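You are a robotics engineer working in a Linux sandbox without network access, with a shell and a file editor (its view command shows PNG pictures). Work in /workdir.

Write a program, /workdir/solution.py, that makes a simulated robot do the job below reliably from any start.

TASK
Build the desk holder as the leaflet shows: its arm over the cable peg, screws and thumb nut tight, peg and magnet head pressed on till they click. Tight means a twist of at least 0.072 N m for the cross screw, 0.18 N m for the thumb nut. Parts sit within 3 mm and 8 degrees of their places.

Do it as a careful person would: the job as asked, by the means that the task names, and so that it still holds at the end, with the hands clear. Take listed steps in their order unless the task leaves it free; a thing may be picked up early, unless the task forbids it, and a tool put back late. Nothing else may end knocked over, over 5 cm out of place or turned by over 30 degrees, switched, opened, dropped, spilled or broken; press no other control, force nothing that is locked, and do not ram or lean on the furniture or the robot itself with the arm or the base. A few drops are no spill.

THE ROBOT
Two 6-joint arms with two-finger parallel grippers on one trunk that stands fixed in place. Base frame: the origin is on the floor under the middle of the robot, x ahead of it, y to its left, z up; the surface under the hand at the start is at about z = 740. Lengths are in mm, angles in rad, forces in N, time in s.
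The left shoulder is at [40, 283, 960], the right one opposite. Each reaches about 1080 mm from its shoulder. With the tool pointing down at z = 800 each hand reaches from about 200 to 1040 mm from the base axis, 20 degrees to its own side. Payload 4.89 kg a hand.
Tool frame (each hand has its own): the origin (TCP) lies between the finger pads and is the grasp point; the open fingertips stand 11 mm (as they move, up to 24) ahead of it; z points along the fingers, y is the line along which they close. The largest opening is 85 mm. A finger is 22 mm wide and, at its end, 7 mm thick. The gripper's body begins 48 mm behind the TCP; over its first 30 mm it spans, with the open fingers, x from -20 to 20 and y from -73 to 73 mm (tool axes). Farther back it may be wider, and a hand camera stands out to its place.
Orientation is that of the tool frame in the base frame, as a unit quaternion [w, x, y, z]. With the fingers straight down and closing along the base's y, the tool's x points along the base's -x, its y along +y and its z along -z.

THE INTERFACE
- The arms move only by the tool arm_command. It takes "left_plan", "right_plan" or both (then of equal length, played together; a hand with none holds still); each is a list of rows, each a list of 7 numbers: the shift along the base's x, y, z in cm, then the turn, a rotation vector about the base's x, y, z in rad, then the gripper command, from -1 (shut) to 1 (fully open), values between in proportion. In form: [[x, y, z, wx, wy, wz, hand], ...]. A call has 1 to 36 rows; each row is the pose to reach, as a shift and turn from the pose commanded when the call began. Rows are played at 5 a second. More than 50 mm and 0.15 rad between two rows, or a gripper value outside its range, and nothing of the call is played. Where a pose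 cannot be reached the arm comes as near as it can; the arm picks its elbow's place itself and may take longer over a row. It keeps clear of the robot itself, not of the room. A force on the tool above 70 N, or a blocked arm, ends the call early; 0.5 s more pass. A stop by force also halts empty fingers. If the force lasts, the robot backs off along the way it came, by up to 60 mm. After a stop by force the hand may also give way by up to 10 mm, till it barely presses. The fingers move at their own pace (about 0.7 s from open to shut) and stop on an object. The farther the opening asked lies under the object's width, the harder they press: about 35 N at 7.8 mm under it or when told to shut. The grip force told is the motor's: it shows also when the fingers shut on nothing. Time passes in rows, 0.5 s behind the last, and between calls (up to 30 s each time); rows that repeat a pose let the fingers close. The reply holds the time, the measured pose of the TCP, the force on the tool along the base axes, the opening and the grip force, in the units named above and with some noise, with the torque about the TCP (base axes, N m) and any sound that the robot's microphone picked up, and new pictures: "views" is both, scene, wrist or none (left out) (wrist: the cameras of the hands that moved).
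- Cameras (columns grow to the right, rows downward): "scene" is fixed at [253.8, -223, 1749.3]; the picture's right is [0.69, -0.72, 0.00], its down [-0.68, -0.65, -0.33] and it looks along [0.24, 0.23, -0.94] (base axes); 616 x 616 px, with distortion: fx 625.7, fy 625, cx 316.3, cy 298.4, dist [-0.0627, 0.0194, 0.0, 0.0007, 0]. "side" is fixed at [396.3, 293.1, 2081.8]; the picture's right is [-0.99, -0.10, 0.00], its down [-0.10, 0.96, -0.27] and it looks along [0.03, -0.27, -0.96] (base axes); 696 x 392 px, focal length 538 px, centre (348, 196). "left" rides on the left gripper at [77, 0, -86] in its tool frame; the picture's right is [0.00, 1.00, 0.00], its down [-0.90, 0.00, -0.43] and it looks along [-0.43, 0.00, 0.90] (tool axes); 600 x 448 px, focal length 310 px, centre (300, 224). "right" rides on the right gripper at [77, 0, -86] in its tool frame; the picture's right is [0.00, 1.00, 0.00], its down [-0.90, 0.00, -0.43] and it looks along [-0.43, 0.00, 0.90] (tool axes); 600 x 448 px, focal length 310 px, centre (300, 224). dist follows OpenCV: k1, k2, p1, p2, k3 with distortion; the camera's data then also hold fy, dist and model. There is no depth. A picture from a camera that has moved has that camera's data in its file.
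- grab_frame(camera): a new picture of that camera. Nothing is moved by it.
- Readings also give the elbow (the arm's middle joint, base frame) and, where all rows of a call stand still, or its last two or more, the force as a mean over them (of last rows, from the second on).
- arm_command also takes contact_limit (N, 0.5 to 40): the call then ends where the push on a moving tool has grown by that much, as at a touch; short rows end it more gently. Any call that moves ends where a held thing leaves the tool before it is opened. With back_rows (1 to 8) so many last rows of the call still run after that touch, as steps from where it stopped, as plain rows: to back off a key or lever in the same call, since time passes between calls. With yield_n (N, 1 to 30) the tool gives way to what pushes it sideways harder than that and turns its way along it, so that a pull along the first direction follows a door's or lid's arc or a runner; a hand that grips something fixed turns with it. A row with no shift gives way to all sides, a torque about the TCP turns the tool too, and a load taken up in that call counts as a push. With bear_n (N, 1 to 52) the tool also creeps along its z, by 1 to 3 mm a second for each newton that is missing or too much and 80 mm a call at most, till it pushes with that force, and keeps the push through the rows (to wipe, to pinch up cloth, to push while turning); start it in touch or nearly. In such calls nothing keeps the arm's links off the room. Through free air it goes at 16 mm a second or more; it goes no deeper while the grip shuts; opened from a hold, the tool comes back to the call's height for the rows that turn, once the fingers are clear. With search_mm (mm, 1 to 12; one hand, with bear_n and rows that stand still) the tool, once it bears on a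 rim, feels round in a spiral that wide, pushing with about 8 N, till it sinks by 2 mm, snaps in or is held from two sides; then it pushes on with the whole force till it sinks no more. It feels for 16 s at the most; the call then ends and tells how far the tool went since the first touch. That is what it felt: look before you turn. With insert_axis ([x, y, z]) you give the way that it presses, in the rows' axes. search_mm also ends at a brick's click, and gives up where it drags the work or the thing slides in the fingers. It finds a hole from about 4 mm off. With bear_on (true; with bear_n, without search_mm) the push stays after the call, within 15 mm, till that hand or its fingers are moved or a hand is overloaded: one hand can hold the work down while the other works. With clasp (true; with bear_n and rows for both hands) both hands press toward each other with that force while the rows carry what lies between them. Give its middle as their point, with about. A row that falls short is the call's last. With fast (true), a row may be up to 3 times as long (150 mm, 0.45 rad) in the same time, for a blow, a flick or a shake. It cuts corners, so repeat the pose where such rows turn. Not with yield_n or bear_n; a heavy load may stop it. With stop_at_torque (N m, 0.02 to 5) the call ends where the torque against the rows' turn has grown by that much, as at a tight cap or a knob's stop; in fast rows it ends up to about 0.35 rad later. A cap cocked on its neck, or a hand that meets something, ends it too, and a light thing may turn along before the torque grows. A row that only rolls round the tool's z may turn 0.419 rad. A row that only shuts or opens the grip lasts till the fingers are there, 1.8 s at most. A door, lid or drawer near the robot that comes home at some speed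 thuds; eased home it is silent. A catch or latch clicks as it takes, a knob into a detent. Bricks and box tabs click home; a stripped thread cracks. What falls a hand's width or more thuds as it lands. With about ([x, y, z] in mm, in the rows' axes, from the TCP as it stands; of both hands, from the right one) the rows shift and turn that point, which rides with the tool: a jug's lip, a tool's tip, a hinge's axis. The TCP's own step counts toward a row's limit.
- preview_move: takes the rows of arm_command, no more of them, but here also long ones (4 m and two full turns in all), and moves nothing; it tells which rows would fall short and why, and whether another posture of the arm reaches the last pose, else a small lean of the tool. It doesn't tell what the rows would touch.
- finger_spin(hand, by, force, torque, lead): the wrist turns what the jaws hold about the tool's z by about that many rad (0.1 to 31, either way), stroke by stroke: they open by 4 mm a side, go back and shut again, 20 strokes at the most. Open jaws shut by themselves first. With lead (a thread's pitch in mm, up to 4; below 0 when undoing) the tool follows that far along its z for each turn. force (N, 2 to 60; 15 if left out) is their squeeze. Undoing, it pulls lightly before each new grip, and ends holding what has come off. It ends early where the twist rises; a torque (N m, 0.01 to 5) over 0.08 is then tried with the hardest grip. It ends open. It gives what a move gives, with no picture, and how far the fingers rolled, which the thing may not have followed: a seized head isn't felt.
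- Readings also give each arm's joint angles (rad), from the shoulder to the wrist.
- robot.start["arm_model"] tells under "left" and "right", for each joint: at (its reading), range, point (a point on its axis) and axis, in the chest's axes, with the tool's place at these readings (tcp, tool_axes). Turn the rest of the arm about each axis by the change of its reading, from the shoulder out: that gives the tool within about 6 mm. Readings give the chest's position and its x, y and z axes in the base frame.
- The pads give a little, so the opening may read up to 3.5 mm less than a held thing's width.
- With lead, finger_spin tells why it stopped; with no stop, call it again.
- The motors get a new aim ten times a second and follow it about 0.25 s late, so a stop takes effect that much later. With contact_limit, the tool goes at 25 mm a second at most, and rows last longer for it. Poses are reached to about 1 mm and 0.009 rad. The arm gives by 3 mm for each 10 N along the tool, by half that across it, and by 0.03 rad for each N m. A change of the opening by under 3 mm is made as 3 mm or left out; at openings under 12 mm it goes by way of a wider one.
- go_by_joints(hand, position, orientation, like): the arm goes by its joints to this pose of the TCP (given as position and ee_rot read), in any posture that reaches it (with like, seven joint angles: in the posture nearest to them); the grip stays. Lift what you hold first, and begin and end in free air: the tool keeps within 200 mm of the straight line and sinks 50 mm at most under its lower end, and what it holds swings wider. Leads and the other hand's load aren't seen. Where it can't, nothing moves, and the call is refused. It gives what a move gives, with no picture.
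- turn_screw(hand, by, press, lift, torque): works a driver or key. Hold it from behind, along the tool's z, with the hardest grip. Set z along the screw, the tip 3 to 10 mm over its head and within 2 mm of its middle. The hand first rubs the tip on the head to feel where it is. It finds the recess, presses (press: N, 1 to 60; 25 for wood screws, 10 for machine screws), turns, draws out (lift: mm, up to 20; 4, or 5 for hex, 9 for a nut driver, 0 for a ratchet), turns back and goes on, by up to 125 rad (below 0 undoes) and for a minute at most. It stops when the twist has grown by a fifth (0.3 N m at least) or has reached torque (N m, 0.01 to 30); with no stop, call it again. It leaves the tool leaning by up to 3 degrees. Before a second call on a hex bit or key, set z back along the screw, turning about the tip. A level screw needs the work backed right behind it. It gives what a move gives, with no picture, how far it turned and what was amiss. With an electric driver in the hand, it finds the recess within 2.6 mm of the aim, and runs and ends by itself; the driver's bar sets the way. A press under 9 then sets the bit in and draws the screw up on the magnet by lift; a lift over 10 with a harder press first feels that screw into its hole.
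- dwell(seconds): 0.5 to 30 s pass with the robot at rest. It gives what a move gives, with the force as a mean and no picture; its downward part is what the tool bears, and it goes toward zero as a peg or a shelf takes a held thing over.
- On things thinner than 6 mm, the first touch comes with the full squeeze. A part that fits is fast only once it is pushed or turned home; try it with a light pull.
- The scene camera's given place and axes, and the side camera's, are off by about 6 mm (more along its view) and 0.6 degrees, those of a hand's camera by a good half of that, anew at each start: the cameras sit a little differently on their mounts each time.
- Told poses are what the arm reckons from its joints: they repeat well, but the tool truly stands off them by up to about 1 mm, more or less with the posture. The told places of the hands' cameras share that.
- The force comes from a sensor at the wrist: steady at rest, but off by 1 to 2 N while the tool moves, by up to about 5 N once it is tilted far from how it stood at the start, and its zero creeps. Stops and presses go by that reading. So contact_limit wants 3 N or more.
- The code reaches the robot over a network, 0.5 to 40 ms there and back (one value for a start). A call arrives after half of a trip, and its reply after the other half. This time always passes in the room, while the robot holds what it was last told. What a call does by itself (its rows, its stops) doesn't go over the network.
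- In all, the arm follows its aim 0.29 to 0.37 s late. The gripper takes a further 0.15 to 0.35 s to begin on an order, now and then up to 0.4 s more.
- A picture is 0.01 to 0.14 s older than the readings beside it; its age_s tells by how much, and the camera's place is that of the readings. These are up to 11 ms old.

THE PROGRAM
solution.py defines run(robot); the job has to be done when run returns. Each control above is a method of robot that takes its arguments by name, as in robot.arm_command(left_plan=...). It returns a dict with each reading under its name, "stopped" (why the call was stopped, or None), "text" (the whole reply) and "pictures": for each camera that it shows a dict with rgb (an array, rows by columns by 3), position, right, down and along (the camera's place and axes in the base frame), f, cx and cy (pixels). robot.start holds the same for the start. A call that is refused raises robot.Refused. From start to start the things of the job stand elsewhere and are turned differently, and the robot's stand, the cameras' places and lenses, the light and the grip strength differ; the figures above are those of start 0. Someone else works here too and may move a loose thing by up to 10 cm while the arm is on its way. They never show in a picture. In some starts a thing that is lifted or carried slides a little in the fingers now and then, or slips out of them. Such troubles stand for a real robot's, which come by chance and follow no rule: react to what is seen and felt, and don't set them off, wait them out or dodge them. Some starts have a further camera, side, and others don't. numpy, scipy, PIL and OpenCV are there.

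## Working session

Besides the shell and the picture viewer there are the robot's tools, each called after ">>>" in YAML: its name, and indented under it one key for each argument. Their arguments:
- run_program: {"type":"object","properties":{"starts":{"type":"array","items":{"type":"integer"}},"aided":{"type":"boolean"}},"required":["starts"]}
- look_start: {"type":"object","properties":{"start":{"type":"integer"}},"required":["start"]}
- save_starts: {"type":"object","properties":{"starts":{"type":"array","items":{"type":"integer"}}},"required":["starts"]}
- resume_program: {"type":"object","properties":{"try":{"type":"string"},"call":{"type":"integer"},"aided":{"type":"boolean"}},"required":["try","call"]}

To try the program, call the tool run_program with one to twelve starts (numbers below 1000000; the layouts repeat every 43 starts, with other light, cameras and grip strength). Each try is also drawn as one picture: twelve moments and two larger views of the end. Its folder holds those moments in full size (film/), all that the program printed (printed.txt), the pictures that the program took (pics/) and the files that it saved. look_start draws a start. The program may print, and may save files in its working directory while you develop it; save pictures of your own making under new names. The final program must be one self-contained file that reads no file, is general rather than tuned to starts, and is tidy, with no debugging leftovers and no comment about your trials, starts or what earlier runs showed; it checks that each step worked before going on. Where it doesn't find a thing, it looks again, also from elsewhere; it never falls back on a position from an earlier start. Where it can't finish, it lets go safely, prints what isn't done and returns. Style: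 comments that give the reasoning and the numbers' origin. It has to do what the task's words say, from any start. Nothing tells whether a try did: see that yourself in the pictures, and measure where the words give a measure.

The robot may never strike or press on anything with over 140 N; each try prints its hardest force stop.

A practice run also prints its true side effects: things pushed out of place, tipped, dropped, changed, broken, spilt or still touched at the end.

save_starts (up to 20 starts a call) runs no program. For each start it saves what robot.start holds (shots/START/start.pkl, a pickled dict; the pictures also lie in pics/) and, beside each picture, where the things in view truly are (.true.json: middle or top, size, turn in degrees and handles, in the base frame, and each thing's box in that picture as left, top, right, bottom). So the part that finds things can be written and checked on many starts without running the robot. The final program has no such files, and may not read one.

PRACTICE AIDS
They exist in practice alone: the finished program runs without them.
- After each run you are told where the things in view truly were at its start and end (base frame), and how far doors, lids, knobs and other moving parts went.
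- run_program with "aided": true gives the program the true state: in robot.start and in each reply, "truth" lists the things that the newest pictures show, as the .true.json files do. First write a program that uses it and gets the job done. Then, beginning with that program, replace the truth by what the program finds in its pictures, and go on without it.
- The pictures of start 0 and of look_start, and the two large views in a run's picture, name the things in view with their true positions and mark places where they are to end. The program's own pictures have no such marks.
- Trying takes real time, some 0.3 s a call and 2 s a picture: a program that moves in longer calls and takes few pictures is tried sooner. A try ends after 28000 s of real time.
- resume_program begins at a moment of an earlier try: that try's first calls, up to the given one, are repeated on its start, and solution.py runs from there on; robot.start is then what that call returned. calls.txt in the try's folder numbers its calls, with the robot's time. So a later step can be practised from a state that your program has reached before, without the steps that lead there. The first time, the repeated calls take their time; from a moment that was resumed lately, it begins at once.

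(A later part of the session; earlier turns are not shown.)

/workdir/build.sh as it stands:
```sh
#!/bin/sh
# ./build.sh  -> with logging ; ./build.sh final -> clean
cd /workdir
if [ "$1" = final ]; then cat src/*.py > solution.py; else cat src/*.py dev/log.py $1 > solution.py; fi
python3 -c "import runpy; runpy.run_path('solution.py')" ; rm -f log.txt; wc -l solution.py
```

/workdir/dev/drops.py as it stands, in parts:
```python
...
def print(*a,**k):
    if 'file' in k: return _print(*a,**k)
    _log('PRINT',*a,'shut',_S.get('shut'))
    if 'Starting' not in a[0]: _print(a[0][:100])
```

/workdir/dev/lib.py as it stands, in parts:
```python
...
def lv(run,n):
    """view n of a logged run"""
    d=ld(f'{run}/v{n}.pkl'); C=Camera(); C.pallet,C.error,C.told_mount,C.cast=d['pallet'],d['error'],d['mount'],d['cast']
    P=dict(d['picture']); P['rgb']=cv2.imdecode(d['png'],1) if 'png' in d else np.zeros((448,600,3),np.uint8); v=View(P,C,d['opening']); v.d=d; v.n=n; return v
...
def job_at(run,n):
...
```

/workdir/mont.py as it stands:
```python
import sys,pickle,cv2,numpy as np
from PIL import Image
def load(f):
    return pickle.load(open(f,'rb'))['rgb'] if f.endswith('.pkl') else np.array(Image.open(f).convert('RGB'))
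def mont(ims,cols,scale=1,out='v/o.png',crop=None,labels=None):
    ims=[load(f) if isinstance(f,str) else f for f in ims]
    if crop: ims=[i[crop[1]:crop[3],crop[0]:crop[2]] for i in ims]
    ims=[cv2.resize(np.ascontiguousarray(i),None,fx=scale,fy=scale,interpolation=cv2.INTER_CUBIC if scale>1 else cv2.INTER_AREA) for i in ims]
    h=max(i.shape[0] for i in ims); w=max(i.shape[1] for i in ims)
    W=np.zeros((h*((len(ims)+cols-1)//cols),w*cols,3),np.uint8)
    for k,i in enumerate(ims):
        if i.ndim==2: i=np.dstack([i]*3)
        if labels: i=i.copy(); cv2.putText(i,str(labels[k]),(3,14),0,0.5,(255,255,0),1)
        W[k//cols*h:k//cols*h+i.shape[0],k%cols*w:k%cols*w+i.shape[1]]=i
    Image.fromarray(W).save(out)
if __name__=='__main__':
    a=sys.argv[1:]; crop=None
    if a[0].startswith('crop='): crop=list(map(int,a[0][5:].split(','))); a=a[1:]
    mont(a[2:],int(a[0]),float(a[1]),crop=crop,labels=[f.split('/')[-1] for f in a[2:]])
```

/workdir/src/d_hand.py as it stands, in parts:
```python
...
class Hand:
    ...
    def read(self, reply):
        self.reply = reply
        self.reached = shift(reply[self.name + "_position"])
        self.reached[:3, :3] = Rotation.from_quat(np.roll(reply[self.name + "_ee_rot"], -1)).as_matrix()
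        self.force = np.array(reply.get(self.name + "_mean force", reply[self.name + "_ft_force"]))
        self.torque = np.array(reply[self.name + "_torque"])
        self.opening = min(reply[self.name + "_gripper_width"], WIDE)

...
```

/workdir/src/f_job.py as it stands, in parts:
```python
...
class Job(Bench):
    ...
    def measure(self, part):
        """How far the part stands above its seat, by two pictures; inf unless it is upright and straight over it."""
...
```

```bash
cd /workdir && grep -n -E "measure|INJECT" runs/044_start87/log.txt | cut -c1-200; cat > /tmp/t.py <<'E'
exec(open('/workdir/dev/lib.py').read())
for r,n,k in (('runs/043_start87',43,1),('runs/034_start45',86,1),('runs/043_start95',45,0)):
    j,v=job_at(r,n); vs=[lv(r,n-1),v]; j.views_of=lambda *a:vs; j.column.fitted=True
    print(r,j.measure(j.screws[k]))
E
python3 /tmp/t.py
```

```text
24:  101 INJECT
27:  109 measure [cable peg] -> inf [fit(12.1 1.0 8.8 t0.1 y-0.0) s0.33 m66 fit(12.1 3.1 8.0 t0.7 y-0.0) s0.52 m207] v15 true(12 2 21 t12)
36:  153 measure [cable peg] -> 6.70 [fit(11.8 0.5 8.7 t0.4 y0.0) s0.73 m373 fit(12.5 0.5 8.7 t3.1 y0.0) s0.80 m422] v20 true(12 0 22 t3)
43:  178 measure [cable peg] -> 0.11 [fit(12.4 0.3 2.1 t0.1 y-0.1) s0.77 m397 fit(12.5 0.4 2.1 t0.8 y-0.1) s0.78 m404] v22 true(12 0 15 t0)
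59:  259 measure [column] -> -0.29 [fit(65.5 0.4 8.7 t0.1 y0.1) s0.73 m835 fit(65.5 0.4 8.7 t0.1 y0.1) s0.73 m825] v29 true(65 0 73 t0)
71:  310 INJECT
74:  318 measure [column] -> 0.48 [fit(65.2 0.4 9.5 t0.2 y0.0) s0.71 m800 fit(65.4 0.4 8.9 t0.1 y0.0) s0.71 m798] v35 true(65 0 73 t0)
76:  327 measure [screw] -> 0.25 [fit(65.4 29.2 28.0 t180.0 y-180.0) s0.24 m0 fit(66.6 29.0 7.9 t7.0 y179.9) s0.43 m58] v37 true(-20 170 20 t0)(65 29 16 t0)
90:  395 INJECT
93:  403 measure [screw] -> -0.23 [fit(68.8 -24.8 9.7 t32.5 y-120.3) s0.48 m68 fit(70.2 -26.9 9.2 t29.2 y-121.0) s0.50 m73] v43 true(65 -30 16 t0)(65 29 16 t0)
runs/043_start87 inf
runs/034_start45 0.2869270528999781
runs/043_start95 -0.17563523572391482
```

```bash
cd /workdir && cat src/a_geometry.py src/b_things.py
```

```text
"""Builds the desk holder with the two arms, guided by the hand cameras and by touch.

Lengths are in mm.  Unless said otherwise, poses (4 x 4 matrices) are in the pallet's frame: origin in the
middle of the mat, x away from the robot, y to its left, z up.  The sizes of the parts, the pallet and the
gripper are those of the task's text or were measured in hand-camera pictures.
"""
import copy
import heapq
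import itertools
from contextlib import suppress
from dataclasses import dataclass, field, replace
from functools import lru_cache

import cv2
import numpy as np
from scipy.optimize import least_squares
from scipy.spatial.transform import Rotation

X, Y, Z = np.eye(3)
inv = np.linalg.inv
norm = np.linalg.norm


class GiveUp(Exception):
    """The job cannot be finished."""


class Retry(Exception):
    """This attempt at a step failed; the step starts over with a new look."""


class NoWay(Retry):
    """The hand can't get to a pose; it hasn't moved."""


# ---------------------------------------------------------------- geometry

def shift(x, y=None, z=None):
    """The pose of a shift by a vector or by three numbers."""
    pose = np.eye(4)
    pose[:3, 3] = x if y is None else (x, y, z)
    return pose


def screw_motion(six):
    """The pose of a shift (first three numbers) and a rotation vector (last three)."""
    pose = shift(six[:3])
    pose[:3, :3] = cv2.Rodrigues(np.array(six[3:], float))[0]
    return pose


def turn(axis, degrees):
    return screw_motion(np.r_[0, 0, 0, np.radians(degrees) * np.asarray(axis)])


def turned_about(point, six):
    """Like screw_motion, with the rotation about the given point."""
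    return shift(point) @ screw_motion(six) @ shift(-point)


def rotation_vector(pose):
    return Rotation.from_matrix(pose[:3, :3]).as_rotvec()


def apply(pose, points):
    return np.asarray(points, float) @ pose[:3, :3].T + pose[:3, 3]


def unit(vectors):
    return vectors / np.maximum(norm(vectors, axis=-1, keepdims=True), 1e-9)


def degrees_between(a, b):
    return np.degrees(np.arccos(np.clip(a @ b, -1, 1)))


def swing(a, b):
    """The shortest turn that takes the direction a to b."""
    return turn(unit(np.cross(a, b)), degrees_between(a, b))


def raised(pose, height):
    return shift(0, 0, height) @ pose


def wrap(angle):
    return (angle + np.pi) % (2 * np.pi) - np.pi


def grid(xs, ys, zs):
    return np.stack(np.meshgrid(xs, ys, zs, indexing="ij"), -1).reshape(-1, 3).astype(float)


def circle(radius, z, x=0.0, y=0.0):
    """Edge samples of a level circle.  An edge sample is a point and the piece of edge that it stands for."""
    count = int(np.clip(3 * radius, 12, 48))
    angles = np.arange(count) * 2 * np.pi / count
    out = np.c_[np.cos(angles), np.sin(angles), np.zeros(count)]
    return np.c_[radius * out + (x, y, z), np.cross(Z, out) * 2 * np.pi * radius / count]


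def line(a, b):
    count = int(np.clip(norm(b - a) / 2.5, 2, 14))
    step = (b - a) / count
    return np.c_[a + np.outer(np.arange(count) + 0.5, step), np.tile(step, (count, 1))]


def rectangle(half_x, half_y, z, x=0.0):
    corners = np.array([(x + half_x * a, half_y * b, z) for a, b in ((1, 1), (-1, 1), (-1, -1), (1, -1))])
    return np.vstack([line(corners[i - 1], corners[i]) for i in range(4)])


def moved_samples(pose, samples):
    return np.c_[apply(pose, samples[:, :3]), samples[:, 3:] @ pose[:3, :3].T]


class Solid:
    """A box, or a cylinder along its own z."""

    def __init__(self, is_round, middle, half):
        self.is_round, self.pose, self.half = is_round, shift(middle), np.array(half, float)
        a, b, c = self.half
        if is_round:
            self.rims = np.vstack([circle(a, -c), circle(a, c)])
        else:
            posts = [line(corner - c * Z, corner + c * Z) for corner in grid((-a, a), (-b, b), [0])]
            self.rims = np.vstack([rectangle(a, b, -c), rectangle(a, b, c)] + posts)

    def at(self, pose):
        moved = copy.copy(self)
        moved.pose = pose @ self.pose
        return moved

    def local(self, points):
        return (points - self.pose[:3, 3]) @ self.pose[:3, :3]

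    def entry(self, starts, ends, grow=0.0):
        """The share of the way from starts to ends at which each line enters the solid; inf if it misses."""
        start = self.local(np.atleast_2d(starts))
        way = self.local(ends) - start + 1e-9
        half = self.half + grow
        low, high = (-half - start) / way, (half - start) / way
        first, last = np.minimum(low, high).max(1), np.maximum(low, high).min(1)
        if self.is_round:
            a = (way[:, :2] ** 2).sum(1)
            b = (way[:, :2] * start[:, :2]).sum(1) / a
            square = b * b - ((start[:, :2] ** 2).sum(1) - half[0] ** 2) / a
            root = np.sqrt(np.maximum(square, 0))
            first, last = np.maximum(first, -b - root), np.minimum(last, -b + root)
        return np.where((first < last) & (last > 0), first, np.inf)

    def edges(self, eye):
        """Edge samples, with a cylinder's two outlines as seen from the eye."""
        samples = [self.rims]
        radius, _, height = self.half
        x, y, _ = self.local(eye)
        if self.is_round and np.hypot(x, y) > radius:
            for side in (-1, 1):
                angle = np.arctan2(y, x) + side * np.arccos(radius / np.hypot(x, y))
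                point = radius * np.array([np.cos(angle), np.sin(angle), 0])
                samples.append(line(point - height * Z, point + height * Z))
        return moved_samples(self.pose, np.vstack(samples))

    def skin(self, spacing):
        """Points all over the surface."""
        cube = grid(*[np.linspace(-1, 1, int(2 * h / spacing) + 2) for h in self.half])
        cube = cube[np.abs(cube).max(1) == 1]
        if self.is_round:
            cube[:, :2] = unit(cube[:, :2]) * np.abs(cube[:, :2]).max(1, keepdims=True)
        return apply(self.pose, cube * self.half)


def box(xs, ys, zs):
    ends = np.array([xs, ys, zs], float)
    return Solid(False, ends.mean(1), np.abs(ends[:, 1] - ends[:, 0]) / 2)


def rod(radius, z0, z1, x=0.0, y=0.0, rims=True):
    """An upright cylinder; without rims it is a stretch of a smooth body."""
    solid = Solid(True, (x, y, (z0 + z1) / 2), (radius, radius, (z1 - z0) / 2))
    if not rims:
        solid.rims = solid.rims[:0]
    return solid


def distances(solids, points, far=30.0):
    """Each point's distance from the nearest solid, counted up to far; below zero inside one."""
    poses, halves, is_round = (np.array(column) for column in zip(*((s.pose, s.half, s.is_round) for s in solids)))

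    def table(chosen, spots):
        local = poses[chosen, :3, :3].transpose(0, 2, 1) @ (spots.T - poses[chosen, :3, 3:])
        x, y, z = (np.abs(local) - halves[chosen, :, None]).transpose(1, 0, 2)
        radial = np.sqrt(local[:, 0] ** 2 + local[:, 1] ** 2) - halves[chosen, :1]
        x, y = np.where(is_round[chosen, None], radial, x), np.where(is_round[chosen, None], -np.inf, y)
        outside = np.sqrt(sum(np.maximum(beyond, 0) ** 2 for beyond in (x, y, z)))
        return outside + np.minimum(np.maximum(np.maximum(x, y), z), 0)

    middle = points.mean(0, keepdims=True)
    near = table(slice(None), middle)[:, 0] < norm(points - middle, axis=1).max() + far
    return table(near, points).min(0, initial=far)


def hidden(solids, points, eye, grow=0.0):
    """Which points lie behind a solid as seen from the eye."""
    behind = np.zeros(len(points), bool)
    rays = unit(points - eye)
    for solid in solids:
        middle = solid.pose[:3, 3] - eye
        near = middle @ middle - (rays @ middle) ** 2 < ((solid.half + grow) ** 2).sum()
        if near.any():
            behind[near] |= solid.entry(eye, points[near], grow) < 1
    return behind


# ---------------------------------------------------------------- the parts, the bench and the gripper

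class Shape:
    """A kind of part.  Its frame has the origin at its foot, on the axis along which it is put in, and z up."""

    def __init__(self, solids, marks=(), colour="light", symmetry=0, rests=(), leans=(), grips=(), showy=None,
                 balance=None, slop=0.0):
        self.solids = solids
        self.marks = np.vstack([np.zeros((0, 6)), *marks])    # edges on its faces, such as holes
        self.colour = colour
        self.symmetry = symmetry        # it looks the same after so many degrees about z; 0: after any turn
        self.spins = [turn(Z, angle) for angle in range(0, 360, symmetry or 15)]
        self.rests = rests              # the ways it can lie on level ground, apart from a turn about the vertical
        self.leans = leans              # further ways in which it may lean on an edge
        self.grips = grips
        self.slop = slop                # how far its true outline may lie from that of the solids
        low, high = np.percentile(np.vstack([s.skin(50) for s in solids]), (0, 100), axis=0)
        self.middle, self.size = (low + high) / 2, high - low
        self.showy = self.middle if showy is None else showy    # where its colour shows most
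        self.balance = self.middle if balance is None else balance
        self.skin = np.vstack([s.skin(np.clip(self.size.max() / 8, 3, 7)) for s in solids])

    def at(self, pose):
        return [solid.at(pose) for solid in self.solids]

    def flipped(self, pose):
        """The pose with the part upside down and its main body in the same place: the two look much alike."""
        return pose @ turned_about(np.array(self.grips[0].point), (0, 0, 0, np.pi, 0, 0))

    def grounded(self, pose):
        """The pose, shifted so that the part rests on the ground with its middle over the origin."""
        return shift(*-apply(pose, self.middle)[:2], -apply(pose, self.skin)[:, 2].min()) @ pose

    def edges(self, pose, eye):
        """The edge samples that the part itself doesn't hide."""
        eye = apply(inv(pose), eye)
        samples = np.vstack([self.marks] + [solid.edges(eye) for solid in self.solids])
        samples = samples[~hidden(self.solids, samples[:, :3], eye, -0.15)]
        return apply(pose, samples[:, :3]), samples[:, 3:] @ pose[:3, :3].T


@dataclass
class Grip:
    """A place where a part can be gripped."""
    point: tuple        # between the pads, in the part's frame
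    width: float
    past: float         # how far the fingertips reach past the point
    cost: float = 0.0   # 0 for the best place
    flat: bool = False  # the jaws must close along the part's y; otherwise along any diameter
    give: float = 3.5   # the opening may read this much less than the width
    makeshift: bool = False     # good only for moving the part to where it can be gripped better

    def spin(self, degrees):
        """A turn about the part's z through the grip point."""
        return turned_about(np.array(self.point), (0, 0, 0, 0, 0, np.radians(degrees)))


def tilts(*degrees):
    return [turn(Y, angle) for angle in degrees]


def rolls(*degrees):
    return [turn(X, angle) for angle in degrees]


ASLANT = tilts(18, 36, 54, 72, 108, 126, 144, 162)

PEG = Shape([rod(4, 0, 7), rod(10, 7, 11), rod(6.3, 11, 15), rod(10, 15, 22), rod(8, 22, 24, rims=False)],
            [circle(8, 24)], "orange", rests=tilts(0, 90, 180), leans=ASLANT,
            grips=[Grip((0, 0, 15), 20, 7), Grip((0, 0, 18), 20, 1.5, 6), Grip((0, 0, 13.5), 20, 1.2, 12)])
COLUMN = Shape([box((-12, 12), (-38, 38), (0, 5)), rod(9, 5, 105), box((-5.5, 5.5), (-5.5, 5.5), (105, 114)),
                rod(3, 114, 126)],
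               [circle(2.8, z, 0, y) for y in (-29, 29) for z in (0, 5)], symmetry=180,
               rests=tilts(0, 92) + rolls(106), leans=tilts(8, 84, 100) + rolls(8),
               showy=(0, 0, 10), balance=(0, 0, 45),
               grips=[Grip((0, 0, 92), 18, 16), Grip((0, 0, 70), 18, 8, 4), Grip((0, 0, 45), 18, 8, 8)])
SCREW = Shape([rod(2.2, 0, 9.7), rod(4.45, 9.7, 13.2), rod(3.8, 13.2, 14, rims=False)],
              [circle(3.8, 14), circle(2.8, 14)], rests=tilts(0, 75, 180), leans=tilts(45, 95, 115),
              grips=[Grip((0, 0, 12), 9.2, 3), Grip((0, 0, 12), 9.2, 2, 25)])
# The driver's handle is a rounded square of 31 by 34; it is gripped on its flats.
DRIVER = Shape([rod(1.5, 0, 4)] + [rod(radius, z0, z1, rims=False) for radius, z0, z1 in
                                   ((3, 4, 104), (12.7, 104, 130), (14.3, 130, 143), (16, 143, 198), (11, 198, 204))],
               [circle(12.7, 108), circle(12.7, 127.5), circle(16, 187.5)], "orange", 180, tilts(85), tilts(78, 92),
               [Grip((0, 0, 172), 30.5, 20, 0, True), Grip((0, 0, 150), 30.5, 12, 5, True)],
               showy=(0, 0, 195), balance=(0, 0, 140), slop=1.5)
COVER = Shape([box((-43.5, 43.5), (-17.5, 17.5), (0, 14))], [circle(9.5, 14), rectangle(41.5, 15.5, 0)], "blue", 180,
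              rests=rolls(0, 90, 180), leans=rolls(18, 162) + tilts(10, 90, 170),
              grips=[Grip((x, 0, 9), 35, 2.5, abs(x) / 5, True) for x in (0, -14, 14, -24, 24, -33, 33)])
ARM = Shape([box((-12, 12), (-12, 12), (0, 10)), box((-63, -12), (-10, 10), (0, 10)), rod(5, 10, 26, -53)],
            [rectangle(6, 6, 0), rectangle(6, 6, 10)], symmetry=360, balance=(-27, 0, 6),
            rests=tilts(0, 166) + rolls(90, -90), leans=tilts(-12, 12, 153, 180) + rolls(-115, -65, -25, 25, 65, 115),
            grips=[Grip((0, 0, 5), 24, 4, 0, True), Grip((-30, 0, 5), 20, 4, 12, True),
                   Grip((-53, 0, 19), 10, 4, 70, makeshift=True), Grip((-53, 0, 23), 10, 4, 75, makeshift=True)])
WASHER = Shape([rod(11, 0, 4)], [circle(3.3, 0), circle(3.3, 4)], rests=tilts(0), leans=tilts(18, 36, 54, 72, 90),
               grips=[Grip((0, 0, 2), 22, 2.2), Grip((0, 0, 2), 22, 1.2, 8), Grip((0, 0, 3), 22, 0.9, 20)])
NUT = Shape([rod(8, 0, 4), rod(13.7, 4, 14)], [circle(3, 0), circle(3, 14)], "dark",
            rests=tilts(0, 90, 180), leans=ASLANT,
            grips=[Grip((0, 0, 9), 27, 6), Grip((0, 0, 9), 27, 3, 6), Grip((0, 0, 10), 27, 1.5, 16)])
HEAD = Shape([rod(9, 0, 9), rod(27.7, 9.3, 16.5), rod(26.5, 16.5, 17.5, rims=False)],
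             [circle(5, 0), circle(4.3, 17.5), circle(15.8, 17.5)], "dark", rests=tilts(0, 90, 180), leans=ASLANT,
             grips=[Grip((0, 0, 13), 55.5, 7), Grip((0, 0, 13), 55.5, 3.5, 6), Grip((0, 0, 10), 55.5, 2, 14)])

# The base, in its own frame, and the places of the parts on it.
BASE = Shape([box((-48, 48), (-50, 50), (8, 9))],
             [circle(4.35, 9, -28), circle(2.5, 9, 25, -29), circle(2.5, 9, 25, 29)], "dark", 360)
BASE_IN_NEST = shift(40, 0, 0)

TABLE_Z = -12.0
PALLET = box((-160, 160), (-310, 310), (TABLE_Z, 0))
FLOORS = [PALLET, box((-200, 600), (-390, 1500), (-60, TABLE_Z))]
NEST = [box((-28, 108), (-70, 70), (0, 7.2)), box((-8.5, 88.5), (-50.5, 50.5), (7, 9)),     # with the base in it
        box((50, 80), (-41, 41), (9, 12))]                                                  # and the pocket's rim
TUBES = (-20, 120, 22), (-20, 170, 22)      # the mouths of the tubes that the screws stand in
MOUTH = Shape([rod(4.5, -0.5, 0)], [circle(2.7, 0)])
RESTS = [rod(12.5, 0, 7, -100, -60), rod(20.5, 0, 9, 70, -230),                  # two empty rings
         rod(7, 0, 8, -40, -130),                                                # the washer's rest
         *(box((x - 5, x + 5), (-136.6, -122.6), (0, 8)) for x in (40, 88.3)),   # the arm's
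         *(rod(4.5, 0, z, x, y) for x, y, z in TUBES),
         rod(16, 0, 70, 19.5, 255)]                                              # the driver's holder
FIXTURES = NEST + RESTS
# The rack of boxes and the shelf, drawn large enough for any place of the pallet.
ROOM = [box((60, 340), (365, 570), (TABLE_Z, 125)), box((265, 600), (-340, 1500), (730, 1100))]

# The white labels on the mat: x and y of the middle and the width along y.
LABELS = np.array([(-124.8, -59.1, 55.5), (-66.2, -217.1, 55.5), (-63.3, -128.05, 39), (19.65, -128.25, 22.7),
                   (24.55, -226.85, 67), (-128.65, 158.15, 60.5), (-43.8, 143.45, 38.8), (41.05, 148.2, 38.8)])
LABEL_HEIGHT, LABEL_Z = 10.5, 0.3
PRINT = [box((x - 5.3, x + 5.3), (y - w / 2, y + w / 2), (-1, 0)) for x, y, w in LABELS]
PRINT += [box((130, 148.7), (140.5, 255.7), (-1, 0)), box((-2.5, 2.5), (-43, -17), (8, 9))]     # title; on the base
RIM = ([box((side * 158, side * 160), (-310, 310), (TABLE_Z, 0)) for side in (-1, 1)]      # the pallet's pale edge
       + [box((-160, 160), (side * 308, side * 310), (TABLE_Z, 0)) for side in (-1, 1)])

# The leaflet, from the middle of its lower edge: a card that leans back.
LEAFLET = box((0, 15), (-215, 215), (0, 300)).at(turn(Y, 27))

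CAMERA = np.array([77, 0, -86])     # in the tool frame


def finger_reach(opening):
    """How far the fingertips stand ahead of the TCP: they swing on links of 57 mm."""
    return np.sqrt(57.15 ** 2 - (opening / 2 - 5.2) ** 2) - 32.3


def gripper(opening):
    """The gripper in the tool frame: its solids, each with the gap that it should keep from other things."""
    half, tip = opening / 2, finger_reach(opening)
    pieces = [(box((-20, 20), (-60 - 0.3 * half, 60 + 0.3 * half), (-103, -48)), 3), (rod(39, -320, -103), 6),
              (box((30, 101), (-17, 17), (-128, -82)), 6), (box((-57, -30), (-20, 20), (-120, -82)), 6)]
    for side in (-1, 1):
        pieces.append((box((-11, 11), (side * half, side * (half + 7.5)), (tip - 38, tip)), 0.7))
        pieces.append((box((-9, 9), (side * (half + 7), side * (half + 14)), (tip - 38, tip - 5.5)), 0.7))
        pieces.append((box((-19, 19), (side * (half - 2), side * (half + 32)), (-48, tip - 37)), 2))
    return pieces


@lru_cache
def gripper_skin(opening):
    """Points all over the gripper, and the gap that each should keep."""
    skins = [(solid.skin(3 + 1.6 * gap), gap) for solid, gap in gripper(opening)]
    return np.vstack([skin for skin, _ in skins]), np.concatenate([np.full(len(skin), gap) for skin, gap in skins])
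```

```bash
cd /workdir && ./build.sh final && cp solution.py dev/clean_045.py && awk 'length>120' solution.py; grep -n -i -E "trial|earlier|debug|start [0-9]|truth|open\(|pickle|print\(" solution.py; python3 -m pyflakes solution.py 2>&1 | head
```

```text
2028 solution.py
1568:                print(f"Starting over with {name}: {reason}")
2025:        print("The desk holder is built.")
2027:        print(f"Stopped at {steps[0][0]}: {reason}.  Not done: {', '.join(name for name, _ in steps)}.")
python3.13: No module named pyflakes
```

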